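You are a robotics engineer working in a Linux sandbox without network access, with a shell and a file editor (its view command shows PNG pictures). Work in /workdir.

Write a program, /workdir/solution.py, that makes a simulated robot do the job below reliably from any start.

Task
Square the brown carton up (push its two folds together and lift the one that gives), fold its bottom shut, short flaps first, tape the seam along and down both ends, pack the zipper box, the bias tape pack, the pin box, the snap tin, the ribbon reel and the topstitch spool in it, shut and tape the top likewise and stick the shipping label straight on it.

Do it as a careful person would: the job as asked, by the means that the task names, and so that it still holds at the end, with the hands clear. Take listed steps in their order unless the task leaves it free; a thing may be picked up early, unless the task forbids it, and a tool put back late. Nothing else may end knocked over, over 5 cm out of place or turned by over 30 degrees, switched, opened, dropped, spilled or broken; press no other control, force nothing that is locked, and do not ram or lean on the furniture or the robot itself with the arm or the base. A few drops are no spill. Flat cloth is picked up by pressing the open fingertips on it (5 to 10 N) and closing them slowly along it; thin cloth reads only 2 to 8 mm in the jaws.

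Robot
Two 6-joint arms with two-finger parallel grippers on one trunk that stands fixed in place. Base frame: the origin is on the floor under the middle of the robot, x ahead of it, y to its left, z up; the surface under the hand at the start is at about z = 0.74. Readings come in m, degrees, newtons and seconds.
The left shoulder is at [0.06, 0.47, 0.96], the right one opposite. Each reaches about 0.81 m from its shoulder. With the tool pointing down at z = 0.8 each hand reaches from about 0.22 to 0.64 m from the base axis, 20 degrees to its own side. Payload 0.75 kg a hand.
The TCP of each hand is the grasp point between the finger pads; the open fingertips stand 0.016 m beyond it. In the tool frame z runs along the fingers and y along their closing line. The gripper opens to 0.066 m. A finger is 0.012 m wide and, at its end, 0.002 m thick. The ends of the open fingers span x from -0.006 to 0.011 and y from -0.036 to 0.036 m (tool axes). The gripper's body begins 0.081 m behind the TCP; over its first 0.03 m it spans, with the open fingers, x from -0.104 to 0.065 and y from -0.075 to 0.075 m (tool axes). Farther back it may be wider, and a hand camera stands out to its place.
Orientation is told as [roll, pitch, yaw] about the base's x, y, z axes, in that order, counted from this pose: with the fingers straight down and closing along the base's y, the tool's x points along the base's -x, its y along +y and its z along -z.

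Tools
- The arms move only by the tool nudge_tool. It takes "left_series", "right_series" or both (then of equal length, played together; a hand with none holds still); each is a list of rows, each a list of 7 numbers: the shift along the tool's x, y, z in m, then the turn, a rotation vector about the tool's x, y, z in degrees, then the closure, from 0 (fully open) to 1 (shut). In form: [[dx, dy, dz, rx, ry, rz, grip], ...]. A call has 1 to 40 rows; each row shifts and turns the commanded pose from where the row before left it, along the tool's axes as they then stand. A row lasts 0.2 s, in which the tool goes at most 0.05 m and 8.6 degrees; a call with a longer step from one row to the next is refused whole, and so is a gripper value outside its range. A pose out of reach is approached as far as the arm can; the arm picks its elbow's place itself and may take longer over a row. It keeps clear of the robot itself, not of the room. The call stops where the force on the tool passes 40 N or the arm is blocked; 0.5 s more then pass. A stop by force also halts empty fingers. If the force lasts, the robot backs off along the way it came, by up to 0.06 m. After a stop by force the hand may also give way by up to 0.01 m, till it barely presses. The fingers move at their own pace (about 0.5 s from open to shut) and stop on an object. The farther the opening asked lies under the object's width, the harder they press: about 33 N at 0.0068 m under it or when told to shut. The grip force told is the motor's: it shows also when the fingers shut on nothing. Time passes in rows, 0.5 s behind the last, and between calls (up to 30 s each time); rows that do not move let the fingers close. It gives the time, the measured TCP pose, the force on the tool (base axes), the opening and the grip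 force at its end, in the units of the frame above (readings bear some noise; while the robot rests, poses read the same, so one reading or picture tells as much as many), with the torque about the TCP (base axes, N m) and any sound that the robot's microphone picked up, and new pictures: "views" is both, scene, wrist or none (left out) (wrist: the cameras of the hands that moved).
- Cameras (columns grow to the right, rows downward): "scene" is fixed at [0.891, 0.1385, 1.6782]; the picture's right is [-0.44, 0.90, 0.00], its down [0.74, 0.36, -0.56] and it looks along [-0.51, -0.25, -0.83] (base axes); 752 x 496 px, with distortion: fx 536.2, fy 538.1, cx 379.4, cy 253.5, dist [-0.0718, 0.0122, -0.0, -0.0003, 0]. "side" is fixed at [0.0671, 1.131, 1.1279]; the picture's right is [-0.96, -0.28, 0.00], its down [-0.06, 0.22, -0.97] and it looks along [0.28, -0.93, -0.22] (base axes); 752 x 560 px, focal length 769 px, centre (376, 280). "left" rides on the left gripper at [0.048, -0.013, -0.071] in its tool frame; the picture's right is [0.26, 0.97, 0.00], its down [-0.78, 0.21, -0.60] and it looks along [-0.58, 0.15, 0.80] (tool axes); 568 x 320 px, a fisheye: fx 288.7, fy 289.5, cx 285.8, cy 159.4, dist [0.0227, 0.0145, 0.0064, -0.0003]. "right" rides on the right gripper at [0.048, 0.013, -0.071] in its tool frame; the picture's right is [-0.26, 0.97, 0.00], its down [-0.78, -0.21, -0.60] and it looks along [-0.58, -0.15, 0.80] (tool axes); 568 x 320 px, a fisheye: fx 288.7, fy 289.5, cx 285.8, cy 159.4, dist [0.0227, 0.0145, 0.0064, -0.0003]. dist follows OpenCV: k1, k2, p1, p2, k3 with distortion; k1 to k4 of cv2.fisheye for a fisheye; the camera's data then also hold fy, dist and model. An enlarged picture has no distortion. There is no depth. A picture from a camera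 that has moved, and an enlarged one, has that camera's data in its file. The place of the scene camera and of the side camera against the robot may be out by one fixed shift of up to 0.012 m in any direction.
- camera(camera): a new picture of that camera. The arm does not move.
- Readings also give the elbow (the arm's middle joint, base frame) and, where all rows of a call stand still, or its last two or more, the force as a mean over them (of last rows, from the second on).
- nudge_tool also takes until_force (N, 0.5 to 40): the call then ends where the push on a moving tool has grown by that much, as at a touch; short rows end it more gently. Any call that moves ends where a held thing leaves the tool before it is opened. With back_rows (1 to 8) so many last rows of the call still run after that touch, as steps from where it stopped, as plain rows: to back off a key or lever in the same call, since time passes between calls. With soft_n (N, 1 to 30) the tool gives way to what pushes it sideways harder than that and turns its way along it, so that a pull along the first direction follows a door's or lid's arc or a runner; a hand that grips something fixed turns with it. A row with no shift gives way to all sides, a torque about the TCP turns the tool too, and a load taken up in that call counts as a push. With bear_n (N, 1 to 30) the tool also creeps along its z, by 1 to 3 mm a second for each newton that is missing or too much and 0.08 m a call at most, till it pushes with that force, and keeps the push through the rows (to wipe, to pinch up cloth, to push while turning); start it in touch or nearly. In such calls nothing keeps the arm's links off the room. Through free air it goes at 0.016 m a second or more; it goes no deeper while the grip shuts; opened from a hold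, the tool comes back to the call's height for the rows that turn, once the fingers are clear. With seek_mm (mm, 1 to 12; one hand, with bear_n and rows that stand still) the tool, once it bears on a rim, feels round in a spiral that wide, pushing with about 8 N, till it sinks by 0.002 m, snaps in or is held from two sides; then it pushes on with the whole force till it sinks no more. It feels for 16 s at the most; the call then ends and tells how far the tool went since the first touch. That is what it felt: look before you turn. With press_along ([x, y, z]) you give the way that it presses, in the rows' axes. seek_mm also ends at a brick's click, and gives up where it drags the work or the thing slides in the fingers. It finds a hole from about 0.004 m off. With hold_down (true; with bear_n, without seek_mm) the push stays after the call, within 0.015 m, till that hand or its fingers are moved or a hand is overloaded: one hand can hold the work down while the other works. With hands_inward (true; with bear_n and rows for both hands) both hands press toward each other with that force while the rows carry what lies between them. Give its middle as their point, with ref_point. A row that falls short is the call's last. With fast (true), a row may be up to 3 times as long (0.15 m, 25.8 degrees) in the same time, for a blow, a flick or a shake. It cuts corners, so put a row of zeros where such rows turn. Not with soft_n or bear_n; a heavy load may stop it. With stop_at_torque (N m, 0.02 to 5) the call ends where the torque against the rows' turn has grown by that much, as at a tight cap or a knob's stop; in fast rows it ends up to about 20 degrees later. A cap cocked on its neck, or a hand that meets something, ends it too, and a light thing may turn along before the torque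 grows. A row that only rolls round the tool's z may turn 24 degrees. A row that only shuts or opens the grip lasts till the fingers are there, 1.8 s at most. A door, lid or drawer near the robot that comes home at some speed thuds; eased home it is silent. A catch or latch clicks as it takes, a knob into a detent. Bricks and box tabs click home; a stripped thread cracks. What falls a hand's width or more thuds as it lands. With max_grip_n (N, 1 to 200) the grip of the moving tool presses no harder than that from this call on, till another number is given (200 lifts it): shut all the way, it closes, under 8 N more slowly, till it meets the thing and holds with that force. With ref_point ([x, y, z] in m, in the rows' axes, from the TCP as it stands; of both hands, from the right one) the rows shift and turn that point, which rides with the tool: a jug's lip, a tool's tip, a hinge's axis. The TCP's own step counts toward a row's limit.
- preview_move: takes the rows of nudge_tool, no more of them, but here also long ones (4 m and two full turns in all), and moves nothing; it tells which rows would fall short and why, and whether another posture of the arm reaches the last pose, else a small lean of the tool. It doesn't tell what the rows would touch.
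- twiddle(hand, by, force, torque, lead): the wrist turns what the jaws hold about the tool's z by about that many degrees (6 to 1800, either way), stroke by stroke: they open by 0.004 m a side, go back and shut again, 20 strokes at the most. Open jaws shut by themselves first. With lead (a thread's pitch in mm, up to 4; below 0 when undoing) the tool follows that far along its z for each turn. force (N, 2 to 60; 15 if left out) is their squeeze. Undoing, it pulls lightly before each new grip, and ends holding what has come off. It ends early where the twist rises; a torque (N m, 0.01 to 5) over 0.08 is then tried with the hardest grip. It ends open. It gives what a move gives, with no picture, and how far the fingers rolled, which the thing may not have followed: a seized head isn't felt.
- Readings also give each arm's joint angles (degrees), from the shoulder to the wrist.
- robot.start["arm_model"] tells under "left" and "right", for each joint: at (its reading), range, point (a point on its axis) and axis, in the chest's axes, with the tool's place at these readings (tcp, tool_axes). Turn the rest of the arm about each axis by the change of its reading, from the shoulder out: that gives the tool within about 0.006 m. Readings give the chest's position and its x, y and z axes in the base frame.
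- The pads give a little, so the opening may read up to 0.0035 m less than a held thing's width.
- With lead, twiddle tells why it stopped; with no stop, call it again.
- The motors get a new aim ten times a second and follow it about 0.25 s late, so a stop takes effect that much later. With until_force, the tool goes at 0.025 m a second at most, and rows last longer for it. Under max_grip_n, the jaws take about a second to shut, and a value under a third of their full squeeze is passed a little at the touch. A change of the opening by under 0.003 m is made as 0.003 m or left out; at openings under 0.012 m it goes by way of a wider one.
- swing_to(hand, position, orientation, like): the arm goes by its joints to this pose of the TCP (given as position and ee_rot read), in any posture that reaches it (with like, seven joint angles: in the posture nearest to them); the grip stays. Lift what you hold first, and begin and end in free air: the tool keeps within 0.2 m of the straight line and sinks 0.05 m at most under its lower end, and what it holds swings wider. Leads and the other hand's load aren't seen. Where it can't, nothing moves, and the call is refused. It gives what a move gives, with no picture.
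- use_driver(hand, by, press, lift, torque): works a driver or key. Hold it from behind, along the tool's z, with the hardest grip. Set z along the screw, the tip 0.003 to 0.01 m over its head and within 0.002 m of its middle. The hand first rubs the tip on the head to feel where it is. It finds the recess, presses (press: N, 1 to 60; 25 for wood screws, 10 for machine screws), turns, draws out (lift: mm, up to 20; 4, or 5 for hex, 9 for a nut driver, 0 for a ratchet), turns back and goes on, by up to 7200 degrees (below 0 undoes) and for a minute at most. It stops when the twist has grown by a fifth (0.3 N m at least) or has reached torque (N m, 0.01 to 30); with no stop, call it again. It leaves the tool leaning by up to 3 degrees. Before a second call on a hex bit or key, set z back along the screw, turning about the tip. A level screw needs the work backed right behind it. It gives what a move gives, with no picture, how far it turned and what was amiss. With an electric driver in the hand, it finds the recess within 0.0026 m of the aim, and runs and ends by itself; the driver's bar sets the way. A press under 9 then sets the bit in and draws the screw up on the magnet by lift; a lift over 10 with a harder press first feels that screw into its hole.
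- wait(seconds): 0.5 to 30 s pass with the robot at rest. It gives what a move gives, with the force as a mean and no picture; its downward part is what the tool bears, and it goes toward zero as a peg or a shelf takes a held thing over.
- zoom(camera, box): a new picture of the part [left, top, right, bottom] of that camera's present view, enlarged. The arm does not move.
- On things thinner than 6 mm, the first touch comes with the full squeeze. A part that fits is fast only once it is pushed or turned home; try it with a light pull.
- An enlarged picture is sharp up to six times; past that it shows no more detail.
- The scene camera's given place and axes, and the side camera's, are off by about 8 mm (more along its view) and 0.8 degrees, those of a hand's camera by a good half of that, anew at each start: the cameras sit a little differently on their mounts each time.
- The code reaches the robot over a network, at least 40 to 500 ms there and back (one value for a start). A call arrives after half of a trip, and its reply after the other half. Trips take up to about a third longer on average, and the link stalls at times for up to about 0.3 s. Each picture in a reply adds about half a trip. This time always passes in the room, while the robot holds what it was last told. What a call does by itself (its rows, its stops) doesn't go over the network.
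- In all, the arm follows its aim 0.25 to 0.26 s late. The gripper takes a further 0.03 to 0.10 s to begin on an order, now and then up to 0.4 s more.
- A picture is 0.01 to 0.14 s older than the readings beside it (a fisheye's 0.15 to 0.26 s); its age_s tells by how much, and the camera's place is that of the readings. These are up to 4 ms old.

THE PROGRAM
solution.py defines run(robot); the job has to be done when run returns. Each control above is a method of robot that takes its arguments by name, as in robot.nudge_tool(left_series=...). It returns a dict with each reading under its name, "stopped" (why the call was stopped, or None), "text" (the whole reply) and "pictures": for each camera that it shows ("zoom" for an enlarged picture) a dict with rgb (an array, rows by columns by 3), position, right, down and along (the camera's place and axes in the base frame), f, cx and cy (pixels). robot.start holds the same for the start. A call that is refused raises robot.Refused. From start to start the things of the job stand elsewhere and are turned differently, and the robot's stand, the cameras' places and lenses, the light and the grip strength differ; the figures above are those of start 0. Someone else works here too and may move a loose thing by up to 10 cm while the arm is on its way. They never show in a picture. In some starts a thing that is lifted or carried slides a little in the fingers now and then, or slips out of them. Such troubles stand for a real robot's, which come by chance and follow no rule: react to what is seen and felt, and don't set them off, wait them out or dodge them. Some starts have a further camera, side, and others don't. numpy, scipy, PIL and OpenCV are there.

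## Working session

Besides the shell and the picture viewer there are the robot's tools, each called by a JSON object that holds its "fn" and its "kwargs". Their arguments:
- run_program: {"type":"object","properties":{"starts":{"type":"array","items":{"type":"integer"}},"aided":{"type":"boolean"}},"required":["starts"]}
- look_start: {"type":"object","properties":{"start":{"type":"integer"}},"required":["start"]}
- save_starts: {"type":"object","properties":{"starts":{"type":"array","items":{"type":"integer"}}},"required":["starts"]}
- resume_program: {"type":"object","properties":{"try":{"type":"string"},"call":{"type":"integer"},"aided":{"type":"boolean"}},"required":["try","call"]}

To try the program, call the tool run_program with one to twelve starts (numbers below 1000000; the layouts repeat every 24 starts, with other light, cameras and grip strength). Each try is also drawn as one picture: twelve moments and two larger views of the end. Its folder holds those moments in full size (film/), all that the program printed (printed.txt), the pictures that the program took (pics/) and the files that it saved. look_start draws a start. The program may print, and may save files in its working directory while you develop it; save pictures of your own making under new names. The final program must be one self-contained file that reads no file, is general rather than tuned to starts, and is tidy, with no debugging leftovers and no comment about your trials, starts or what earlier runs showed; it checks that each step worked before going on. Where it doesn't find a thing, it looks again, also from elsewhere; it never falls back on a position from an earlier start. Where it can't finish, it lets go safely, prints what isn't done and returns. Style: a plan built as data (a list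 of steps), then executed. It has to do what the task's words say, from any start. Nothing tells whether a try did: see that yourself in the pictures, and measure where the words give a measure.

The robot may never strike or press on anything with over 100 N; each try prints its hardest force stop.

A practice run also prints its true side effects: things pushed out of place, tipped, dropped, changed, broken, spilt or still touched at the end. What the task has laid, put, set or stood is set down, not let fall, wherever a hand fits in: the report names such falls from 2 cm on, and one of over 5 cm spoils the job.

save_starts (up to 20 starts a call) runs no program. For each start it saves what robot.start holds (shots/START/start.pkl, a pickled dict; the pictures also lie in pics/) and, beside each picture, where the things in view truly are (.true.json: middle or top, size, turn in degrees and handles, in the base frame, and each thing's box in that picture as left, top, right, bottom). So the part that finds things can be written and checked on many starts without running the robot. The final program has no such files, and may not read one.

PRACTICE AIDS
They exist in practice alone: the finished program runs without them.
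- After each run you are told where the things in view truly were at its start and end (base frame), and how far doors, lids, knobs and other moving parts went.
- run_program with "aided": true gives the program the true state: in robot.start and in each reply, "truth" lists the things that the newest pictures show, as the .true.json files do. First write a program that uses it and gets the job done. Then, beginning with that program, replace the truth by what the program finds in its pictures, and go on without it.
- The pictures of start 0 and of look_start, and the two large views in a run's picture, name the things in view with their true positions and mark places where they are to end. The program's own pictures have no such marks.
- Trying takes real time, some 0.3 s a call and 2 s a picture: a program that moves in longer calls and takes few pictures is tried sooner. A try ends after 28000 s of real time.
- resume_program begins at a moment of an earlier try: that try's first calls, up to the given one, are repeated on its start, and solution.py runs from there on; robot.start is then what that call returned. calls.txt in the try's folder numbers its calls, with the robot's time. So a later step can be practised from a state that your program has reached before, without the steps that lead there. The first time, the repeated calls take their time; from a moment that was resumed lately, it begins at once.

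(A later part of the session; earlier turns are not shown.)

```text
truly, at the start (base frame, m): brown carton middle [0.477, -0.055, 0.742], turned -90.0 degrees; zipper box middle [0.325, 0.337, 0.754], turned 86.0 degrees; brown carton inside top [0.432, -0.055, 0.828], turned -90.0 degrees; bias tape pack middle [0.455, 0.203, 0.751], turned 66.0 degrees; pin box middle [0.362, 0.16, 0.752], turned -86.0 degrees; snap tin middle [0.448, 0.365, 0.755], turned -150.0 degrees; ribbon reel middle [0.657, 0.104, 0.754], turned -109.0 degrees; topstitch spool middle [0.587, 0.327, 0.768], turned 152.0 degrees; shipping label middle [0.672, 0.21, 0.815], turned -90.0 degrees; brown carton left bottom flap middle [0.387, -0.02, 0.749], turned to 0.0 degrees (shut 90.0, open 0.0); brown carton front bottom flap middle [0.383, -0.055, 0.742], turned to 0.0 degrees (shut 90.0, open 0.0); brown carton left wall middle [0.477, -0.02, 0.749], turned to 2.0 degrees (shut 90.0, open 0.0); brown carton back bottom flap middle [0.383, -0.225, 0.752], turned to 0.0 degrees (shut 90.0, open 0.0); brown carton right bottom flap middle [0.387, -0.26, 0.745], turned to -0.0 degrees (shut 90.0, open 0.0); brown carton back wall middle [0.477, -0.225, 0.752], turned to 178.0 degrees (shut 90.0, open 0.0); brown carton left top flap middle [0.567, -0.02, 0.749], turned to 0.0 degrees (shut 90.0, open 0.0)
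truly, at the end (base frame, m): brown carton middle [0.514, -0.081, 0.792], turned -47.0 degrees; zipper box middle [0.42, -0.156, 0.785], turned -125.0 degrees; brown carton inside top [0.45, -0.14, 0.748], turned -47.0 degrees; bias tape pack middle [0.408, -0.149, 0.757], turned -135.0 degrees; pin box middle [0.441, -0.189, 0.758], turned 44.0 degrees; snap tin middle [0.485, -0.144, 0.761], turned -92.0 degrees; ribbon reel middle [0.476, -0.086, 0.76], turned -50.0 degrees; topstitch spool middle [0.488, -0.099, 0.8], turned -148.0 degrees; shipping label middle [0.475, -0.121, 0.845], turned -138.0 degrees; brown carton left top flap middle [0.398, -0.083, 0.839], turned to 90.0 degrees (shut 90.0, open 0.0); brown carton back top flap middle [0.42, -0.172, 0.843], turned to 90.2 degrees (shut 90.0, open 0.0); brown carton front top flap middle [0.482, -0.111, 0.843], turned to 90.3 degrees (shut 90.0, open 0.0); brown carton left wall middle [0.368, -0.052, 0.792], turned to 89.0 degrees (shut 90.0, open 0.0); brown carton back wall middle [0.388, -0.201, 0.792], turned to 91.0 degrees (shut 90.0, open 0.0); brown carton right top flap middle [0.504, -0.199, 0.839], turned to 90.0 degrees (shut 90.0, open 0.0); brown carton left bottom flap middle [0.398, -0.083, 0.745], turned to 89.7 degrees (shut 90.0, open 0.0)
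truly, parts that move: brown carton left bottom flap turns from 90 (shut) to 0 (open) degrees: 0 at the start, -18.8 to 155.1 on the way, 89.7 at the end; brown carton front bottom flap turns from 90 (shut) to 0 (open) degrees: 0 at the start, -1.3 to 90.4 on the way, 90 at the end; brown carton left wall turns from 90 (shut) to 0 (open) degrees: 2 at the start, 2 to 92.9 on the way, 89 at the end; brown carton back bottom flap turns from 90 (shut) to 0 (open) degrees: 0 at the start, -1.5 to 90.3 on the way, 90 at the end; brown carton right bottom flap turns from 90 (shut) to 0 (open) degrees: -0 at the start, -0.9 to 161.3 on the way, 89.7 at the end; brown carton back wall turns from 90 (shut) to 0 (open) degrees: 178 at the start, 45 to 178 on the way, 91 at the end; brown carton left top flap turns from 90 (shut) to 0 (open) degrees: 0 at the start, 0 to 155.3 on the way, 90 at the end; brown carton right wall turns from 90 (shut) to 0 (open) degrees: 2 at the start, 2 to 135 on the way, 89 at the end
== end call 730
== end call 730

start 1: the program ran to its end; ended at 1452 s after 800 calls; force stops 0; side effects: none; picture: runs/084_start1/film.png
truly, at the start (base frame, m): brown carton middle [0.44, -0.142, 0.742], turned -107.0 degrees; zipper box middle [0.391, 0.118, 0.754], turned -111.0 degrees; brown carton inside top [0.398, -0.129, 0.828], turned -107.0 degrees; bias tape pack middle [0.545, 0.119, 0.751], turned 45.0 degrees; pin box middle [0.304, 0.055, 0.752], turned -75.0 degrees; snap tin middle [0.44, 0.295, 0.755], turned 85.0 degrees; ribbon reel middle [0.361, 0.25, 0.754], turned -15.0 degrees; topstitch spool middle [0.571, 0.226, 0.768], turned 61.0 degrees; shipping label middle [0.67, 0.126, 0.815], turned -112.0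 degrees; brown carton front bottom flap middle [0.351, -0.114, 0.742], turned to 0.0 degrees (shut 90.0, open 0.0); brown carton left bottom flap middle [0.365, -0.082, 0.749], turned to 0.0 degrees (shut 90.0, open 0.0); brown carton back bottom flap middle [0.301, -0.277, 0.752], turned to 0.0 degrees (shut 90.0, open 0.0); brown carton left wall middle [0.451, -0.108, 0.749], turned to 2.0 degrees (shut 90.0, open 0.0); brown carton back wall middle [0.391, -0.304, 0.752], turned to 178.0 degrees (shut 90.0, open 0.0); brown carton left top flap middle [0.537, -0.135, 0.749], turned to 0.0 degrees (shut 90.0, open 0.0); brown carton front top flap middle [0.53, -0.169, 0.742], turned to 0.0 degrees (shut 90.0, open 0.0)
truly, at the end (base frame, m): brown carton middle [0.512, -0.083, 0.792], turned -46.0 degrees; zipper box middle [0.418, -0.156, 0.781], turned 51.0 degrees; brown carton inside top [0.45, -0.144, 0.748], turned -46.0 degrees; bias tape pack middle [0.415, -0.149, 0.757], turned 46.0 degrees; pin box middle [0.445, -0.199, 0.758], turned 46.0 degrees; snap tin middle [0.49, -0.143, 0.761], turned 158.0 degrees; ribbon reel middle [0.47, -0.088, 0.76], turned 66.0 degrees; topstitch spool middle [0.485, -0.098, 0.801], turned 127.0 degrees; shipping label middle [0.476, -0.125, 0.845], turned -136.0 degrees; brown carton left top flap middle [0.398, -0.089, 0.839], turned to 90.3 degrees (shut 90.0, open 0.0); brown carton back top flap middle [0.423, -0.179, 0.843], turned to 90.2 degrees (shut 90.0, open 0.0); brown carton front top flap middle [0.481, -0.113, 0.843], turned to 90.3 degrees (shut 90.0, open 0.0); brown carton left wall middle [0.367, -0.059, 0.792], turned to 87.8 degrees (shut 90.0, open 0.0); brown carton back wall middle [0.392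, -0.209, 0.792], turned to 92.2 degrees (shut 90.0, open 0.0); brown carton right top flap middle [0.506, -0.203, 0.839], turned to 90.0 degrees (shut 90.0, open 0.0); brown carton left bottom flap middle [0.398, -0.089, 0.745], turned to 89.7 degrees (shut 90.0, open 0.0)
truly, parts that move: brown carton front bottom flap turns from 90 (shut) to 0 (open) degrees: 0 at the start, -1.4 to 90.3 on the way, 90 at the end; brown carton left bottom flap turns from 90 (shut) to 0 (open) degrees: 0 at the start, -16.5 to 168.7 on the way, 89.7 at the end; brown carton back bottom flap turns from 90 (shut) to 0 (open) degrees: 0 at the start, -1.5 to 90.3 on the way, 90 at the end; brown carton left wall turns from 90 (shut) to 0 (open) degrees: 2 at the start, 2 to 91.5 on the way, 87.8 at the end; brown carton back wall turns from 90 (shut) to 0 (open) degrees: 178 at the start, 45 to 178 on the way, 92.2 at the end; brown carton left top flap turns from 90 (shut) to 0 (open) degrees: 0 at the start, 0 to 158.8 on the way, 90.3 at the end; brown carton front top flap turns from 90 (shut) to 0 (open) degrees: 0 at the start, -92.4 to 90.3 on the way, 90.3 at the end; brown carton back top flap turns from 90 (shut) to 0 (open) degrees: 0 at the start, -93 to 90.3 on the way, 90.2 at the end
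== end call 800
== end call 800

start 20: the program ran to its end; ended at 483 s after 238 calls; force stops 1, the hardest at 46 N; side effects: parcel gun was pushed out of place; picture: runs/084_start20/film.png
truly, at the start (base frame, m): brown carton middle [0.432, -0.118, 0.742], turned -82.0 degrees; zipper box middle [0.307, 0.26, 0.754], turned 80.0 degrees; brown carton inside top [0.388, -0.125, 0.828], turned -82.0 degrees; bias tape pack middle [0.627, 0.292, 0.751], turned -32.0 degrees; pin box middle [0.388, 0.079, 0.752], turned -75.0 degrees; snap tin middle [0.298, 0.08, 0.755], turned 29.0 degrees; ribbon reel middle [0.414, 0.239, 0.754], turned -37.0 degrees; topstitch spool middle [0.51, 0.091, 0.768], turned -63.0 degrees; shipping label middle [0.622, 0.145, 0.815], turned -81.0 degrees; brown carton left bottom flap middle [0.338, -0.097, 0.749], turned to 0.0 degrees (shut 90.0, open 0.0); brown carton front bottom flap middle [0.34, -0.132, 0.742], turned to 0.0 degrees (shut 90.0, open 0.0); brown carton left wall middle [0.427, -0.084, 0.749], turned to 2.0 degrees (shut 90.0, open 0.0); brown carton back bottom flap middle [0.364, -0.3, 0.752], turned to 0.0 degrees (shut 90.0, open 0.0); brown carton left top flap middle [0.516, -0.071, 0.749], turned to 0.0 degrees (shut 90.0, open 0.0); brown carton front top flap middle [0.525, -0.105, 0.742], turned to 0.0 degrees (shut 90.0, open 0.0); brown carton back wall middle [0.457, -0.286, 0.752], turned to 178.0 degrees (shut 90.0, open 0.0)
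truly, at the end (base frame, m): brown carton middle [0.4, -0.211, 0.876], turned -13.0 degrees; zipper box middle [0.307, 0.26, 0.754], turned 80.0 degrees; brown carton inside top [0.42, -0.126, 0.921], turned -13.0 degrees; bias tape pack middle [0.627, 0.292, 0.751], turned -32.0 degrees; pin box middle [0.351, 0.58, 0.752], turned 1.0 degrees; snap tin middle [0.355, 0.438, 0.755], turned 87.0 degrees; ribbon reel middle [0.414, 0.239, 0.754], turned -37.0 degrees; topstitch spool middle [0.352, 0.72, 0.768], turned -22.0 degrees; shipping label middle [0.622, 0.145, 0.815], turned -81.0 degrees; brown carton front bottom flap middle [0.408, -0.177, 0.953], turned to 53.3 degrees (shut 90.0, open 0.0); brown carton back bottom flap middle [0.443, -0.057, 0.968], turned to 19.0 degrees (shut 90.0, open 0.0); brown carton left bottom flap middle [0.346, -0.11, 0.924], turned to 88.9 degrees (shut 90.0, open 0.0); brown carton right bottom flap middle [0.5, -0.144, 0.922], turned to 91.8 degrees (shut 90.0, open 0.0); brown carton left wall middle [0.304, -0.099, 0.876], turned to 87.8 degrees (shut 90.0, open 0.0); brown carton back wall middle [0.446, -0.043, 0.876], turned to 92.2 degrees (shut 90.0, open 0.0); brown carton right wall middle [0.541, -0.155, 0.876], turned to 87.8 degrees (shut 90.0, open 0.0)
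truly, parts that move: brown carton left bottom flap turns from 90 (shut) to 0 (open) degrees: 0 at the start, -17.9 to 156.8 on the way, 88.9 at the end; brown carton front bottom flap turns from 90 (shut) to 0 (open) degrees: 0 at the start, -0.9 to 90.4 on the way, 53.3 at the end; brown carton left wall turns from 90 (shut) to 0 (open) degrees: 2 at the start, 2 to 92.2 on the way, 87.8 at the end; brown carton back bottom flap turns from 90 (shut) to 0 (open) degrees: 0 at the start, -1.5 to 46.9 on the way, 19 at the end; brown carton left top flap turns from 90 (shut) to 0 (open) degrees: 0 at the start, 0 to 29.4 on the way, 11.9 at the end; brown carton front top flap turns from 90 (shut) to 0 (open) degrees: 0 at the start, -0.1 to 1.2 on the way, 1 at the end; brown carton back wall turns from 90 (shut) to 0 (open) degrees: 178 at the start, 45 to 178 on the way, 92.2 at the end; brown carton right bottom flap turns from 90 (shut) to 0 (open) degrees: -0 at the start, -1.5 to 160.9 on the way, 91.8 at the end
== fold_long_flaps [] call 233 t=470
GAVE UP ('fold_long_flaps',)

start 4: the program ran to its end; ended at 1080 s after 568 calls; force stops 0; side effects: none; picture: runs/084_start4/film.png
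truly, at the start (base frame, m): brown carton middle [0.481, -0.186, 0.742], turned -95.0 degrees; zipper box middle [0.312, 0.185, 0.754], turned 107.0 degrees; brown carton inside top [0.437, -0.183, 0.828], turned -95.0 degrees; bias tape pack middle [0.397, 0.015, 0.751], turned -95.0 degrees; pin box middle [0.443, 0.125, 0.752], turned 87.0 degrees; snap tin middle [0.299, 0.09, 0.755], turned -178.0 degrees; ribbon reel middle [0.548, -0.013, 0.754], turned -90.0 degrees; topstitch spool middle [0.513, 0.201, 0.768], turned -103.0 degrees; shipping label middle [0.622, 0.06, 0.815], turned -90.0 degrees; brown carton left bottom flap middle [0.394, -0.144, 0.749], turned to 0.0 degrees (shut 90.0, open 0.0); brown carton front bottom flap middle [0.388, -0.179, 0.742], turned to 0.0 degrees (shut 90.0, open 0.0); label feeder middle [0.648, 0.06, 0.777], turned -90.0 degrees; brown carton left wall middle [0.484, -0.151, 0.749], turned to 2.0 degrees (shut 90.0, open 0.0); brown carton back bottom flap middle [0.374, -0.348, 0.752], turned to 0.0 degrees (shut 90.0, open 0.0); brown carton right bottom flap middle [0.375, -0.383, 0.745], turned to -0.0 degrees (shut 90.0, open 0.0)
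truly, at the end (base frame, m): brown carton middle [0.489, -0.086, 0.792], turned -48.0 degrees; zipper box middle [0.359, 0.624, 0.754], turned -180.0 degrees; brown carton inside top [0.424, -0.143, 0.748], turned -48.0 degrees; bias tape pack middle [0.36, 0.479, 0.751], turned 0.0 degrees; pin box middle [0.332, 0.069, 0.752], turned 43.0 degrees; snap tin middle [0.357, 0.339, 0.755], turned -111.0 degrees; ribbon reel middle [0.449, 0.724, 0.754], turned -63.0 degrees; topstitch spool middle [0.513, 0.201, 0.768], turned -103.0 degrees; shipping label middle [0.622, 0.06, 0.815], turned -90.0 degrees; brown carton left top flap middle [0.353, -0.063, 0.881], turned to 14.8 degrees (shut 90.0, open 0.0); brown carton left wall middle [0.346, -0.055, 0.792], turned to 87.8 degrees (shut 90.0, open 0.0); brown carton front top flap middle [0.513, -0.065, 0.872], turned to -47.8 degrees (shut 90.0, open 0.0); brown carton left bottom flap middle [0.375, -0.086, 0.746], turned to 90.0 degrees (shut 90.0, open 0.0); brown carton front bottom flap middle [0.457, -0.115, 0.742], turned to 90.2 degrees (shut 90.0, open 0.0); brown carton back top flap middle [0.34, -0.227, 0.873], turned to -47.0 degrees (shut 90.0, open 0.0); brown carton back wall middle [0.364, -0.206, 0.792], turned to 92.2 degrees (shut 90.0, open 0.0)
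truly, parts that move: brown carton left bottom flap turns from 90 (shut) to 0 (open) degrees: 0 at the start, -17.4 to 159.8 on the way, 90 at the end; brown carton front bottom flap turns from 90 (shut) to 0 (open) degrees: 0 at the start, -1.7 to 90.4 on the way, 90.2 at the end; brown carton left wall turns from 90 (shut) to 0 (open) degrees: 2 at the start, 2 to 93 on the way, 87.8 at the end; brown carton back bottom flap turns from 90 (shut) to 0 (open) degrees: 0 at the start, -1.4 to 90.4 on the way, 90.3 at the end; brown carton right bottom flap turns from 90 (shut) to 0 (open) degrees: -0 at the start, -1.5 to 160.7 on the way, 90 at the end; brown carton back wall turns from 90 (shut) to 0 (open) degrees: 178 at the start, 45 to 178 on the way, 92.2 at the end; brown carton right wall turns from 90 (shut) to 0 (open) degrees: 2 at the start, 2 to 135 on the way, 87.8 at the end; brown carton left top flap turns from 90 (shut) to 0 (open) degrees: 0 at the start, 0 to 34.3 on the way, 14.8 at the end
== pack ['pin box'] call 519 t=998
GAVE UP ('pack', 'pin box')

start 10: the program ran to its end; ended at 1604 s after 769 calls; force stops 0; side effects: none; picture: runs/084_start10/film.png
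truly, at the start (base frame, m): brown carton middle [0.373, -0.135, 0.742], turned -68.0 degrees; zipper box middle [0.376, 0.212, 0.754], turned 72.0 degrees; brown carton inside top [0.332, -0.152, 0.828], turned -68.0 degrees; bias tape pack middle [0.415, 0.06, 0.751], turned 154.0 degrees; pin box middle [0.529, 0.152, 0.752], turned 110.0 degrees; snap tin middle [0.315, 0.065, 0.755], turned -151.0 degrees; ribbon reel middle [0.582, -0.068, 0.754], turned -151.0 degrees; topstitch spool middle [0.376, 0.31, 0.768], turned -131.0 degrees; shipping label middle [0.636, 0.111, 0.815], turned -98.0 degrees; brown carton left wall middle [0.36, -0.102, 0.749], turned to 2.0 degrees (shut 90.0, open 0.0); brown carton left bottom flap middle [0.277, -0.137, 0.749], turned to 0.0 degrees (shut 90.0, open 0.0); brown carton front bottom flap middle [0.286, -0.171, 0.742], turned to 0.0 degrees (shut 90.0, open 0.0); brown carton left top flap middle [0.443, -0.068, 0.749], turned to 0.0 degrees (shut 90.0, open 0.0); brown carton front top flap middle [0.46, -0.099, 0.742], turned to 0.0 degrees (shut 90.0, open 0.0); brown carton back wall middle [0.438, -0.292, 0.752], turned to 178.0 degrees (shut 90.0, open 0.0); brown carton back bottom flap middle [0.351, -0.328, 0.752], turned to 0.0 degrees (shut 90.0, open 0.0)
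truly, at the end (base frame, m): brown carton middle [0.515, -0.09, 0.792], turned -45.0 degrees; zipper box middle [0.422, -0.166, 0.783], turned -128.0 degrees; brown carton inside top [0.453, -0.151, 0.748], turned -45.0 degrees; bias tape pack middle [0.414, -0.159, 0.757], turned -135.0 degrees; pin box middle [0.445, -0.203, 0.758], turned -134.0 degrees; snap tin middle [0.493, -0.152, 0.761], turned -50.0 degrees; ribbon reel middle [0.473, -0.098, 0.76], turned -25.0 degrees; topstitch spool middle [0.486, -0.109, 0.8], turned -61.0 degrees; shipping label middle [0.482, -0.128, 0.845], turned -135.0 degrees; brown carton left top flap middle [0.4, -0.095, 0.838], turned to 91.3 degrees (shut 90.0, open 0.0); brown carton back top flap middle [0.425, -0.184, 0.843], turned to 90.3 degrees (shut 90.0, open 0.0); brown carton front top flap middle [0.484, -0.12, 0.843], turned to 90.3 degrees (shut 90.0, open 0.0); brown carton left wall middle [0.369, -0.066, 0.792], turned to 88.6 degrees (shut 90.0, open 0.0); brown carton back wall middle [0.394, -0.215, 0.792], turned to 91.4 degrees (shut 90.0, open 0.0); brown carton right top flap middle [0.509, -0.209, 0.838], turned to 91.1 degrees (shut 90.0, open 0.0); brown carton left bottom flap middle [0.4, -0.095, 0.745], turned to 89.7 degrees (shut 90.0, open 0.0)
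truly, parts that move: brown carton left wall turns from 90 (shut) to 0 (open) degrees: 2 at the start, 2 to 91.9 on the way, 88.6 at the end; brown carton left bottom flap turns from 90 (shut) to 0 (open) degrees: 0 at the start, -18.2 to 159.6 on the way, 89.7 at the end; brown carton front bottom flap turns from 90 (shut) to 0 (open) degrees: 0 at the start, -0.6 to 90.3 on the way, 90 at the end; brown carton left top flap turns from 90 (shut) to 0 (open) degrees: 0 at the start, 0 to 155.3 on the way, 91.3 at the end; brown carton front top flap turns from 90 (shut) to 0 (open) degrees: 0 at the start, -94.4 to 90.4 on the way, 90.3 at the end; brown carton back wall turns from 90 (shut) to 0 (open) degrees: 178 at the start, 45 to 178 on the way, 91.4 at the end; brown carton back bottom flap turns from 90 (shut) to 0 (open) degrees: 0 at the start, -1.5 to 90.4 on the way, 90 at the end; brown carton right bottom flap turns from 90 (shut) to 0 (open) degrees: -0 at the start, -0.2 to 161.4 on the way, 89.7 at the end
== end call 769
== end call 769

start 6: the program ran to its end; ended at 1671 s after 882 calls; force stops 0; side effects: none; picture: runs/084_start6/film.png
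truly, at the start (base frame, m): brown carton middle [0.527, -0.271, 0.742], turned -104.0 degrees; zipper box middle [0.307, 0.157, 0.754], turned -79.0 degrees; brown carton inside top [0.484, -0.26, 0.828], turned -104.0 degrees; bias tape pack middle [0.447, -0.003, 0.751], turned -88.0 degrees; pin box middle [0.341, -0.079, 0.752], turned -105.0 degrees; snap tin middle [0.611, 0.186, 0.755], turned -180.0 degrees; ribbon reel middle [0.588, -0.08, 0.754], turned -69.0 degrees; topstitch spool middle [0.364, 0.025, 0.768], turned -103.0 degrees; shipping label middle [0.552, 0.083, 0.815], turned -91.0 degrees; brown carton front bottom flap middle [0.436, -0.248, 0.742], turned to 0.0 degrees (shut 90.0, open 0.0); brown carton back bottom flap middle [0.395, -0.413, 0.752], turned to 0.0 degrees (shut 90.0, open 0.0); brown carton left bottom flap middle [0.448, -0.215, 0.749], turned to 0.0 degrees (shut 90.0, open 0.0); brown carton back wall middle [0.486, -0.436, 0.752], turned to 178.0 degrees (shut 90.0, open 0.0); brown carton left wall middle [0.536, -0.237, 0.749], turned to 2.0 degrees (shut 90.0, open 0.0); label feeder middle [0.578, 0.082, 0.777], turned -91.0 degrees; brown carton front top flap middle [0.618, -0.294, 0.742], turned to 0.0 degrees (shut 90.0, open 0.0)
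truly, at the end (base frame, m): brown carton middle [0.484, -0.076, 0.792], turned -46.0 degrees; zipper box middle [0.391, -0.152, 0.781], turned 49.0 degrees; brown carton inside top [0.422, -0.137, 0.748], turned -46.0 degrees; bias tape pack middle [0.386, -0.138, 0.757], turned 47.0 degrees; pin box middle [0.418, -0.189, 0.758], turned 49.0 degrees; snap tin middle [0.464, -0.135, 0.761], turned -158.0 degrees; ribbon reel middle [0.444, -0.077, 0.76], turned 26.0 degrees; topstitch spool middle [0.46, -0.091, 0.8], turned 13.0 degrees; shipping label middle [0.551, 0.085, 0.815], turned -93.0 degrees; brown carton left top flap middle [0.37, -0.082, 0.838], turned to 91.0 degrees (shut 90.0, open 0.0); brown carton front top flap middle [0.453, -0.107, 0.843], turned to 90.3 degrees (shut 90.0, open 0.0); brown carton back top flap middle [0.395, -0.172, 0.843], turned to 90.3 degrees (shut 90.0, open 0.0); brown carton left wall middle [0.339, -0.052, 0.792], turned to 87.8 degrees (shut 90.0, open 0.0); brown carton right top flap middle [0.478, -0.197, 0.839], turned to 90.4 degrees (shut 90.0, open 0.0); brown carton back wall middle [0.364, -0.202, 0.792], turned to 92.2 degrees (shut 90.0, open 0.0); brown carton left bottom flap middle [0.37, -0.082, 0.745], turned to 89.7 degrees (shut 90.0, open 0.0)
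truly, parts that move: brown carton front bottom flap turns from 90 (shut) to 0 (open) degrees: 0 at the start, -1.5 to 90.4 on the way, 90 at the end; brown carton back bottom flap turns from 90 (shut) to 0 (open) degrees: 0 at the start, -1.5 to 90.4 on the way, 90.1 at the end; brown carton left bottom flap turns from 90 (shut) to 0 (open) degrees: 0 at the start, -18.9 to 162.7 on the way, 89.7 at the end; brown carton back wall turns from 90 (shut) to 0 (open) degrees: 178 at the start, 45 to 178 on the way, 92.2 at the end; brown carton left wall turns from 90 (shut) to 0 (open) degrees: 2 at the start, 2 to 92 on the way, 87.8 at the end; brown carton front top flap turns from 90 (shut) to 0 (open) degrees: 0 at the start, -95.8 to 90.4 on the way, 90.3 at the end; brown carton left top flap turns from 90 (shut) to 0 (open) degrees: 0 at the start, 0 to 156.8 on the way, 91 at the end; brown carton right bottom flap turns from 90 (shut) to 0 (open) degrees: -0 at the start, -1.5 to 160.6 on the way, 89.9 at the end
== take_gun [] call 869 t=1644
GAVE UP ('fold_long_flaps',)

start 11: the program ran to its end; ended at 1025 s after 556 calls; force stops 1, the hardest at 48 N; side effects: none; picture: runs/084_start11/film.png
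truly, at the start (base frame, m): brown carton middle [0.348, -0.132, 0.742], turned -77.0 degrees; zipper box middle [0.313, 0.232, 0.754], turned -89.0 degrees; brown carton inside top [0.305, -0.143, 0.828], turned -77.0 degrees; bias tape pack middle [0.399, 0.137, 0.751], turned -125.0 degrees; pin box middle [0.302, 0.117, 0.752], turned -79.0 degrees; snap tin middle [0.505, 0.297, 0.755], turned -109.0 degrees; ribbon reel middle [0.536, 0.144, 0.754], turned -113.0 degrees; topstitch spool middle [0.413, 0.273, 0.768], turned 54.0 degrees; shipping label middle [0.641, 0.206, 0.815], turned -88.0 degrees; brown carton left bottom flap middle [0.252, -0.119, 0.749], turned to 0.0 degrees (shut 90.0, open 0.0); brown carton left wall middle [0.34, -0.098, 0.749], turned to 2.0 degrees (shut 90.0, open 0.0); brown carton front bottom flap middle [0.257, -0.154, 0.742], turned to 0.0 degrees (shut 90.0, open 0.0); brown carton left top flap middle [0.428, -0.078, 0.749], turned to 0.0 degrees (shut 90.0, open 0.0); brown carton front top flap middle [0.439, -0.111, 0.742], turned to 0.0 degrees (shut 90.0, open 0.0); brown carton back bottom flap middle [0.295, -0.319, 0.752], turned to 0.0 degrees (shut 90.0, open 0.0); brown carton back wall middle [0.387, -0.298, 0.752], turned to 178.0 degrees (shut 90.0, open 0.0)
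truly, at the end (base frame, m): brown carton middle [0.488, -0.075, 0.792], turned -52.0 degrees; zipper box middle [0.313, 0.232, 0.754], turned -89.0 degrees; brown carton inside top [0.419, -0.129, 0.748], turned -52.0 degrees; bias tape pack middle [0.39, -0.134, 0.767], turned 40.0 degrees; pin box middle [0.402, -0.184, 0.758], turned 38.0 degrees; snap tin middle [0.46, -0.144, 0.762], turned 42.0 degrees; ribbon reel middle [0.44, -0.083, 0.76], turned -106.0 degrees; topstitch spool middle [0.413, 0.273, 0.768], turned 54.0 degrees; shipping label middle [0.641, 0.206, 0.815], turned -88.0 degrees; brown carton back top flap middle [0.331, -0.207, 0.873], turned to -45.7 degrees (shut 90.0, open 0.0); brown carton left top flap middle [0.354, -0.046, 0.88], turned to 17.0 degrees (shut 90.0, open 0.0); brown carton right top flap middle [0.497, -0.227, 0.882], turned to -0.1 degrees (shut 90.0, open 0.0); brown carton back wall middle [0.355, -0.188, 0.792], turned to 92.2 degrees (shut 90.0, open 0.0); brown carton front top flap middle [0.511, -0.057, 0.874], turned to -44.6 degrees (shut 90.0, open 0.0); brown carton left wall middle [0.346, -0.036, 0.792], turned to 87.8 degrees (shut 90.0, open 0.0); brown carton right wall middle [0.497, -0.227, 0.792], turned to 87.8 degrees (shut 90.0, open 0.0)
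truly, parts that move: brown carton left bottom flap turns from 90 (shut) to 0 (open) degrees: 0 at the start, -19 to 161.4 on the way, 89.8 at the end; brown carton left wall turns from 90 (shut) to 0 (open) degrees: 2 at the start, 2 to 93.2 on the way, 87.8 at the end; brown carton front bottom flap turns from 90 (shut) to 0 (open) degrees: 0 at the start, -1.4 to 90.3 on the way, 90.1 at the end; brown carton left top flap turns from 90 (shut) to 0 (open) degrees: 0 at the start, 0 to 34.4 on the way, 17 at the end; brown carton front top flap turns from 90 (shut) to 0 (open) degrees: 0 at the start, -91.1 to 0.6 on the way, -44.6 at the end; brown carton back bottom flap turns from 90 (shut) to 0 (open) degrees: 0 at the start, -1.5 to 90.3 on the way, 90.1 at the end; brown carton back wall turns from 90 (shut) to 0 (open) degrees: 178 at the start, 45 to 178 on the way, 92.2 at the end; brown carton back top flap turns from 90 (shut) to 0 (open) degrees: 0 at the start, -93.1 to 3.8 on the way, -45.7 at the end
== pack ['bias tape pack'] call 546 t=1012
GAVE UP ('pack', 'bias tape pack')

start 18: the program ran to its end; ended at 1426 s after 749 calls; force stops 1, the hardest at 55 N; side effects: none; picture: runs/084_start18/film.png
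truly, at the start (base frame, m): brown carton middle [0.427, -0.105, 0.742], turned -90.0 degrees; zipper box middle [0.421, 0.31, 0.754], turned -174.0 degrees; brown carton inside top [0.382, -0.105, 0.828], turned -90.0 degrees; bias tape pack middle [0.307, 0.311, 0.751], turned -2.0 degrees; pin box middle [0.297, 0.142, 0.752], turned -152.0 degrees; snap tin middle [0.405, 0.148, 0.755], turned -163.0 degrees; ribbon reel middle [0.505, 0.058, 0.754], turned -40.0 degrees; topstitch spool middle [0.537, 0.184, 0.768], turned 59.0 degrees; shipping label middle [0.622, 0.16, 0.815], turned -90.0 degrees; brown carton left bottom flap middle [0.337, -0.07, 0.749], turned to 0.0 degrees (shut 90.0, open 0.0); brown carton front bottom flap middle [0.333, -0.105, 0.742], turned to 0.0 degrees (shut 90.0, open 0.0); brown carton left wall middle [0.427, -0.07, 0.749], turned to 2.0 degrees (shut 90.0, open 0.0); brown carton back bottom flap middle [0.333, -0.275, 0.752], turned to 0.0 degrees (shut 90.0, open 0.0); brown carton back wall middle [0.427, -0.275, 0.752], turned to 178.0 degrees (shut 90.0, open 0.0); brown carton right bottom flap middle [0.337, -0.31, 0.745], turned to -0.0 degrees (shut 90.0, open 0.0); brown carton left top flap middle [0.517, -0.07, 0.749], turned to 0.0 degrees (shut 90.0, open 0.0)
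truly, at the end (base frame, m): brown carton middle [0.519, -0.095, 0.792], turned -47.0 degrees; zipper box middle [0.425, -0.166, 0.785], turned -127.0 degrees; brown carton inside top [0.455, -0.154, 0.748], turned -47.0 degrees; bias tape pack middle [0.415, -0.16, 0.757], turned 45.0 degrees; pin box middle [0.444, -0.202, 0.758], turned -136.0 degrees; snap tin middle [0.493, -0.157, 0.761], turned -92.0 degrees; ribbon reel middle [0.478, -0.103, 0.76], turned 83.0 degrees; topstitch spool middle [0.492, -0.112, 0.8], turned 106.0 degrees; shipping label middle [0.485, -0.127, 0.845], turned -137.0 degrees; brown carton left top flap middle [0.402, -0.096, 0.837], turned to 92.4 degrees (shut 90.0, open 0.0); brown carton back top flap middle [0.424, -0.185, 0.843], turned to 90.4 degrees (shut 90.0, open 0.0); brown carton front top flap middle [0.487, -0.124, 0.843], turned to 90.4 degrees (shut 90.0, open 0.0); brown carton left wall middle [0.373, -0.065, 0.792], turned to 89.3 degrees (shut 90.0, open 0.0); brown carton back wall middle [0.392, -0.214, 0.792], turned to 90.7 degrees (shut 90.0, open 0.0); brown carton right top flap middle [0.508, -0.212, 0.838], turned to 92.0 degrees (shut 90.0, open 0.0); brown carton left bottom flap middle [0.402, -0.096, 0.745], turned to 89.7 degrees (shut 90.0, open 0.0)
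truly, parts that move: brown carton left bottom flap turns from 90 (shut) to 0 (open) degrees: 0 at the start, -19.9 to 158 on the way, 89.7 at the end; brown carton front bottom flap turns from 90 (shut) to 0 (open) degrees: 0 at the start, -1.4 to 90.3 on the way, 90 at the end; brown carton left wall turns from 90 (shut) to 0 (open) degrees: 2 at the start, 2 to 92.4 on the way, 89.3 at the end; brown carton back bottom flap turns from 90 (shut) to 0 (open) degrees: 0 at the start, -1.5 to 90.3 on the way, 90 at the end; brown carton back wall turns from 90 (shut) to 0 (open) degrees: 178 at the start, 45 to 178 on the way, 90.7 at the end; brown carton right bottom flap turns from 90 (shut) to 0 (open) degrees: -0 at the start, -2.2 to 160.1 on the way, 89.7 at the end; brown carton left top flap turns from 90 (shut) to 0 (open) degrees: 0 at the start, -0.4 to 155.8 on the way, 92.4 at the end; brown carton right wall turns from 90 (shut) to 0 (open) degrees: 2 at the start, 2 to 135 on the way, 89.3 at the end
== end call 749
== end call 749

start 19: the program ran to its end; ended at 574 s after 288 calls; force stops 1, the hardest at 47 N; side effects: none; picture: runs/084_start19/film.png
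truly, at the start (base frame, m): brown carton middle [0.408, -0.072, 0.742], turned -69.0 degrees; zipper box middle [0.305, 0.404, 0.754], turned -11.0 degrees; brown carton inside top [0.366, -0.089, 0.828], turned -69.0 degrees; bias tape pack middle [0.434, 0.209, 0.751], turned -93.0 degrees; pin box middle [0.321, 0.181, 0.752], turned -90.0 degrees; snap tin middle [0.305, 0.307, 0.755], turned -58.0 degrees; ribbon reel middle [0.657, 0.342, 0.754], turned -162.0 degrees; topstitch spool middle [0.431, 0.35, 0.768], turned 148.0 degrees; shipping label middle [0.677, 0.189, 0.815], turned -91.0 degrees; brown carton left bottom flap middle [0.311, -0.073, 0.749], turned to 0.0 degrees (shut 90.0, open 0.0); brown carton front bottom flap middle [0.32, -0.107, 0.742], turned to 0.0 degrees (shut 90.0, open 0.0); brown carton left wall middle [0.395, -0.04, 0.749], turned to 2.0 degrees (shut 90.0, open 0.0); brown carton left top flap middle [0.478, -0.007, 0.749], turned to 0.0 degrees (shut 90.0, open 0.0); brown carton back bottom flap middle [0.382, -0.265, 0.752], turned to 0.0 degrees (shut 90.0, open 0.0); brown carton front top flap middle [0.495, -0.038, 0.742], turned to 0.0 degrees (shut 90.0, open 0.0); brown carton back wall middle [0.47, -0.231, 0.752], turned to 178.0 degrees (shut 90.0, open 0.0)
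truly, at the end (base frame, m): brown carton middle [0.357, -0.23, 0.876], turned -46.0 degrees; zipper box middle [0.305, 0.404, 0.754], turned -11.0 degrees; brown carton inside top [0.419, -0.169, 0.921], turned -46.0 degrees; bias tape pack middle [0.434, 0.209, 0.751], turned -93.0 degrees; pin box middle [0.386, 0.499, 0.752], turned 0.0 degrees; snap tin middle [0.305, 0.307, 0.755], turned -58.0 degrees; ribbon reel middle [0.657, 0.342, 0.754], turned -162.0 degrees; topstitch spool middle [0.431, 0.35, 0.768], turned 148.0 degrees; shipping label middle [0.677, 0.189, 0.815], turned -91.0 degrees; brown carton left bottom flap middle [0.365, -0.116, 0.924], turned to 88.9 degrees (shut 90.0, open 0.0); brown carton back bottom flap middle [0.461, -0.137, 0.953], turned to 53.3 degrees (shut 90.0, open 0.0); brown carton front bottom flap middle [0.381, -0.205, 0.953], turned to 53.4 degrees (shut 90.0, open 0.0); brown carton left wall middle [0.336, -0.084, 0.876], turned to 87.8 degrees (shut 90.0, open 0.0); brown carton back wall middle [0.485, -0.113, 0.876], turned to 92.2 degrees (shut 90.0, open 0.0); brown carton right bottom flap middle [0.477, -0.227, 0.922], turned to 91.1 degrees (shut 90.0, open 0.0); red tape gun middle [0.462, -0.583, 0.769], turned 72.0 degrees
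truly, parts that move: brown carton left bottom flap turns from 90 (shut) to 0 (open) degrees: 0 at the start, -18.1 to 158.8 on the way, 88.9 at the end; brown carton front bottom flap turns from 90 (shut) to 0 (open) degrees: 0 at the start, -1.5 to 90.4 on the way, 53.4 at the end; brown carton left wall turns from 90 (shut) to 0 (open) degrees: 2 at the start, 2 to 91.2 on the way, 87.8 at the end; brown carton left top flap turns from 90 (shut) to 0 (open) degrees: 0 at the start, 0 to 26.2 on the way, 10.4 at the end; brown carton back bottom flap turns from 90 (shut) to 0 (open) degrees: 0 at the start, -1.5 to 90.3 on the way, 53.3 at the end; brown carton front top flap turns from 90 (shut) to 0 (open) degrees: 0 at the start, -1.7 to 0.8 on the way, 0.4 at the end; brown carton back wall turns from 90 (shut) to 0 (open) degrees: 178 at the start, 45 to 178 on the way, 92.2 at the end; brown carton back top flap turns from 90 (shut) to 0 (open) degrees: 0 at the start, -2.7 to 2.5 on the way, -1 at the end
== take_gun [] call 273 t=545
GAVE UP ('fold_long_flaps',)
```

```bash
cd /workdir/runs; for k in 13 2 5 21 1 20 4 10 6 11 18 19; do echo "#### $k"; grep -nE "Setback|SETBACK|GAVE|Not quite|tape \[" 084_start$k/log.txt | cut -c1-210; done
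```

```text
#### 13
49:Setback in "fold long flaps": the jaws missed a flap
50:   SETBACK  187 Setback the jaws missed a flap [1037, 1030, 701, 682, 530]
59:== lay_tape [] call 225 t=558
100:== check_tape [] call 307 t=719
102:      tape [0.9 0.9 0.9 0.9 0.9 1.  1.  0.9 0.9 0.9 0.9 1. ] legs [0.21 0.2  0.21] [0.55 0.48 0.46]
197:== lay_tape [] call 599 t=1409
239:== check_tape [] call 685 t=1570
241:      tape [0.9 0.9 0.9 0.9 0.9 0.9 0.9 0.9 0.9 0.9 0.9 1. ] legs [0.23 0.23 0.26] [0.31 0.28 0.27]
#### 2
57:== lay_tape [] call 235 t=472
113:== check_tape [] call 366 t=640
115:      tape [ 0.  -0.   0.1  0.9  1.   1.   0.9  0.9  1.   1.   0.9  1. ] legs [0.35 0.38 0.4 ] [-0.    0.01  0.01]
116:Setback in "check tape": the tape has gaps
117:   SETBACK  372 Setback the tape has gaps [1037, 1030, 972]
125:== lay_tape [] call 398 t=720
165:== check_tape [] call 481 t=848
167:Setback in "check tape": the right arm does not reach [ 0.678 -0.506  1.013]
168:   SETBACK  484 Setback the right arm does not reach [ 0.678 -0.506  1.013] [1037, 1030, 961, 96]
176:== lay_tape [] call 510 t=919
187:Setback in "lay tape": stopped in row 5 (right hand): the force on the tool passed its limit at 40 N (the readings are from after the stop); the commanded pose is now the measured one
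188:   SETBACK  527 Setback stopped in row 5 (right hand): the force on the tool passed its limit  [1037, 1030, 934, 922, 907]
190:   SETBACK in let_go 528 Setback stopped in row 5 (right hand): the arm was blocked; the commanded pose [1018]
192:   SETBACK in let_go 529 Setback stopped in row 5 (right hand): the arm was blocked; the commanded pose [1018]
206:Setback in "take gun": the tape gun is nowhere to be seen
207:   SETBACK  554 Setback the tape gun is nowhere to be seen [1037, 1030, 850, 814, 808, 164]
208:GAVE UP ('fold_long_flaps',)
#### 5
65:== lay_tape [] call 266 t=597
112:== check_tape [] call 365 t=765
114:      tape [0.9 0.9 0.9 0.9 0.9 0.9 0.9 0.9 0.9 0.9 0.9 0.9] legs [0.25 0.25 0.23] [0.57 0.48 0.43]
168:Setback in "pack bias tape pack": stopped in row 6 (right hand): the force on the tool passed its limit at 43 N (the readings are from after the stop); the commanded pose is now the measured one
169:   SETBACK  527 Setback stopped in row 6 (right hand): the force on the tool passed its limit  [1037, 1030, 353, 262]
179:Setback in "pack bias tape pack": the bias tape pack is nowhere to be seen
180:   SETBACK  554 Setback the bias tape pack is nowhere to be seen [1037, 1030, 343, 323, 271, 252, 229]
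189:Setback in "pack bias tape pack": the bias tape pack is nowhere to be seen
190:   SETBACK  578 Setback the bias tape pack is nowhere to be seen [1037, 1030, 343, 323, 271, 252, 229]
199:Setback in "pack bias tape pack": the bias tape pack is nowhere to be seen
200:   SETBACK  602 Setback the bias tape pack is nowhere to be seen [1037, 1030, 343, 323, 271, 252, 229]
201:GAVE UP ('pack', 'bias tape pack')
#### 21
21:Setback in "clear table": stopped in row 1 (left hand): the force on the tool passed its limit at 40 N (the readings are from after the stop); the commanded pose is now the measured one
22:   SETBACK  49 Setback stopped in row 1 (left hand): the force on the tool passed its limit a [1037, 1030, 339, 323, 271, 252, 237]
71:== lay_tape [] call 257 t=555
109:== check_tape [] call 336 t=690
111:      tape [0.9 0.9 0.9 0.9 0.9 0.9 0.9 0.9 0.9 0.9 0.9 0.9] legs [0.24 0.25 0.21] [0.83 0.83 0.81]
202:== lay_tape [] call 625 t=1324
237:== check_tape [] call 696 t=1450
239:      tape [0.9 0.9 0.9 0.9 0.9 0.9 0.9 0.9 0.9 0.9 0.9 0.9] legs [0.25 0.23 0.25] [0.47 0.38 0.31]
#### 1
57:== lay_tape [] call 223 t=446
111:== check_tape [] call 342 t=600
113:      tape [0.9 0.9 1.  0.9 0.9 1.  1.  0.9 0.9 0.9 0.9 1. ] legs [0.32 0.32 0.27] [0.63 0.53 0.44]
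207:Setback in "take gun": stopped in row 9 (right hand): the held thing left the tool; the commanded pose is now the measured one
208:   SETBACK  629 Setback stopped in row 9 (right hand): the held thing left the tool; the comma [1037, 1030, 854]
217:Setback in "take gun": stopped in row 5 (right hand): the held thing left the tool; the commanded pose is now the measured one
218:   SETBACK  656 Setback stopped in row 5 (right hand): the held thing left the tool; the comma [1037, 1030, 854]
226:== lay_tape [] call 686 t=1266
267:== check_tape [] call 766 t=1386
269:      tape [0.9 0.9 0.9 0.9 0.9 0.9 0.9 0.9 0.9 0.9 0.9 1. ] legs [0.26 0.23 0.29] [0.23 0.19 0.15]
#### 20
51:Setback in "fold long flaps": the carton is not seen clearly
52:   SETBACK  204 Setback the carton is not seen clearly [1037, 1030, 708, 143]
56:Setback in "fold long flaps": stopped in row 11 (left hand): the force on the tool passed its limit at 46 N (the readings are from after the stop); the commanded pose is now the measured one
57:   SETBACK  215 Setback stopped in row 11 (left hand): the force on the tool passed its limit  [1037, 1030, 704]
62:Setback in "fold long flaps": the carton is not seen clearly
63:   SETBACK  227 Setback the carton is not seen clearly [1037, 1030, 708, 143]
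66:Setback in "fold long flaps": the carton is not seen clearly
67:   SETBACK  236 Setback the carton is not seen clearly [1037, 1030, 699, 150, 143]
68:GAVE UP ('fold_long_flaps',)
#### 4
64:== lay_tape [] call 246 t=506
106:== check_tape [] call 331 t=642
108:      tape [0.9 0.9 0.9 1.  1.  0.9 1.  1.  0.9 0.9 1.  1. ] legs [0.25 0.24 0.26] [0.69 0.61 0.51]
136:Setback in "pack pin box": the pin box could not be picked up
137:   SETBACK  419 Setback the pin box could not be picked up [1037, 1030, 348, 255]
155:Setback in "pack pin box": the pin box could not be picked up
156:   SETBACK  468 Setback the pin box could not be picked up [1037, 1030, 348, 255]
174:Setback in "pack pin box": the pin box could not be picked up
175:   SETBACK  517 Setback the pin box could not be picked up [1037, 1030, 348, 255]
193:Setback in "pack pin box": the pin box could not be picked up
194:   SETBACK  566 Setback the pin box could not be picked up [1037, 1030, 348, 255]
195:GAVE UP ('pack', 'pin box')
#### 10
71:== lay_tape [] call 286 t=620
110:== check_tape [] call 367 t=760
112:      tape [0.9 0.9 0.9 0.9 0.9 1.  0.9 0.9 0.9 0.9 0.9 1. ] legs [0.37 0.37 0.35] [0.71 0.67 0.58]
207:== lay_tape [] call 659 t=1394
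246:== check_tape [] call 734 t=1526
248:      tape [0.9 0.9 1.  1.  0.9 0.9 0.9 0.9 0.9 0.9 0.9 1. ] legs [0.27 0.24 0.29] [0.45 0.43 0.27]
#### 6
13:Setback in "clear table": the topstitch spool slipped from the fingers
14:   SETBACK  31 Setback the topstitch spool slipped from the fingers [1037, 1030, 339, 323, 279]
84:== lay_tape [] call 305 t=606
124:== check_tape [] call 384 t=737
126:      tape [0.9 0.9 0.9 0.9 0.9 0.9 0.9 0.9 0.9 0.9 0.9 1. ] legs [0.43 0.41 0.37] [0.59 0.52 0.48]
225:== lay_tape [] call 684 t=1356
277:Setback in "return gun": stopped in row 19 (right hand): the held thing left the tool; the commanded pose is now the measured one
278:   SETBACK  797 Setback stopped in row 19 (right hand): the held thing left the tool; the comm [1037, 1030, 862]
290:Setback in "take gun": the tape gun is nowhere to be seen
291:   SETBACK  825 Setback the tape gun is nowhere to be seen [1037, 1030, 850, 814, 808, 164]
303:Setback in "take gun": the tape gun is nowhere to be seen
304:   SETBACK  852 Setback the tape gun is nowhere to be seen [1037, 1030, 850, 814, 808, 164]
316:Setback in "take gun": the tape gun is nowhere to be seen
317:   SETBACK  879 Setback the tape gun is nowhere to be seen [1037, 1030, 850, 814, 808, 164]
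318:GAVE UP ('fold_long_flaps',)
#### 11
57:== lay_tape [] call 247 t=486
94:== check_tape [] call 322 t=603
96:      tape [0.9 0.9 0.9 0.9 0.9 0.9 0.9 0.9 0.9 0.9 0.9 1. ] legs [0.24 0.24 0.24] [0.59 0.53 0.47]
132:Setback in "pack snap tin": the snap tin is not in the carton
133:   SETBACK  431 Setback the snap tin is not in the carton [1037, 1030, 358]
165:Setback in "pack bias tape pack": stopped in row 6 (right hand): the force on the tool passed its limit at 48 N (the readings are from after the stop); the commanded pose is now the measured one
166:   SETBACK  522 Setback stopped in row 6 (right hand): the force on the tool passed its limit  [1037, 1030, 353, 262]
171:Setback in "pack bias tape pack": the bias tape pack is nowhere to be seen
172:   SETBACK  534 Setback the bias tape pack is nowhere to be seen [1037, 1030, 343, 323, 271, 252, 229]
176:Setback in "pack bias tape pack": the bias tape pack is nowhere to be seen
177:   SETBACK  544 Setback the bias tape pack is nowhere to be seen [1037, 1030, 343, 321, 271, 252, 229]
181:Setback in "pack bias tape pack": the bias tape pack is nowhere to be seen
182:   SETBACK  554 Setback the bias tape pack is nowhere to be seen [1037, 1030, 343, 321, 271, 252, 229]
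183:GAVE UP ('pack', 'bias tape pack')
#### 18
7:Setback in "survey": not found: bias tape pack
8:   SETBACK  18 Setback not found: bias tape pack [1037, 1030, 114]
18:Setback in "clear table": stopped in row 4 (left hand): the force on the tool passed its limit at 55 N (the readings are from after the stop); the commanded pose is now the measured one
19:   SETBACK  44 Setback stopped in row 4 (left hand): the force on the tool passed its limit a [1037, 1030, 339, 323, 277, 262]
72:== lay_tape [] call 271 t=545
112:== check_tape [] call 352 t=670
114:      tape [1.  1.  1.  0.9 0.9 1.  1.  0.9 0.9 1.  0.9 0.9] legs [0.4  0.43 0.42] [0.75 0.73 0.64]
206:== lay_tape [] call 639 t=1237
245:== check_tape [] call 714 t=1354
247:      tape [0.9 0.9 0.9 0.9 1.  0.9 1.  0.9 0.9 0.9 0.9 1. ] legs [0.27 0.22 0.3 ] [0.51 0.46 0.4 ]
#### 19
13:Setback in "move gun aside": stopped in row 15 (right hand): the arm was blocked (hand on something outside); the commanded pose is now the measured one
14:   SETBACK  37 Setback stopped in row 15 (right hand): the arm was blocked (hand on something [1037, 1030, 846, 808, 157, 96]
51:Setback in "take gun": stopped in row 11 (right hand): the arm was blocked (hand on something outside); the commanded pose is now the measured one
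52:   SETBACK  196 Setback stopped in row 11 (right hand): the arm was blocked (hand on something [1037, 1030, 852]
61:Setback in "take gun": stopped in row 4 (right hand): the force on the tool passed its limit at 47 N (the readings are from after the stop); the commanded pose is now the measured one
62:   SETBACK  225 Setback stopped in row 4 (right hand): the force on the tool passed its limit  [1037, 1030, 852]
71:Setback in "take gun": stopped in row 4 (right hand): the arm was blocked (hand on something outside); the commanded pose is now the measured one
72:   SETBACK  254 Setback stopped in row 4 (right hand): the arm was blocked (hand on something  [1037, 1030, 852]
81:Setback in "take gun": stopped in row 5 (right hand): the arm was blocked (hand on something outside); the commanded pose is now the measured one
82:   SETBACK  283 Setback stopped in row 5 (right hand): the arm was blocked (hand on something  [1037, 1030, 852]
83:GAVE UP ('fold_long_flaps',)
```

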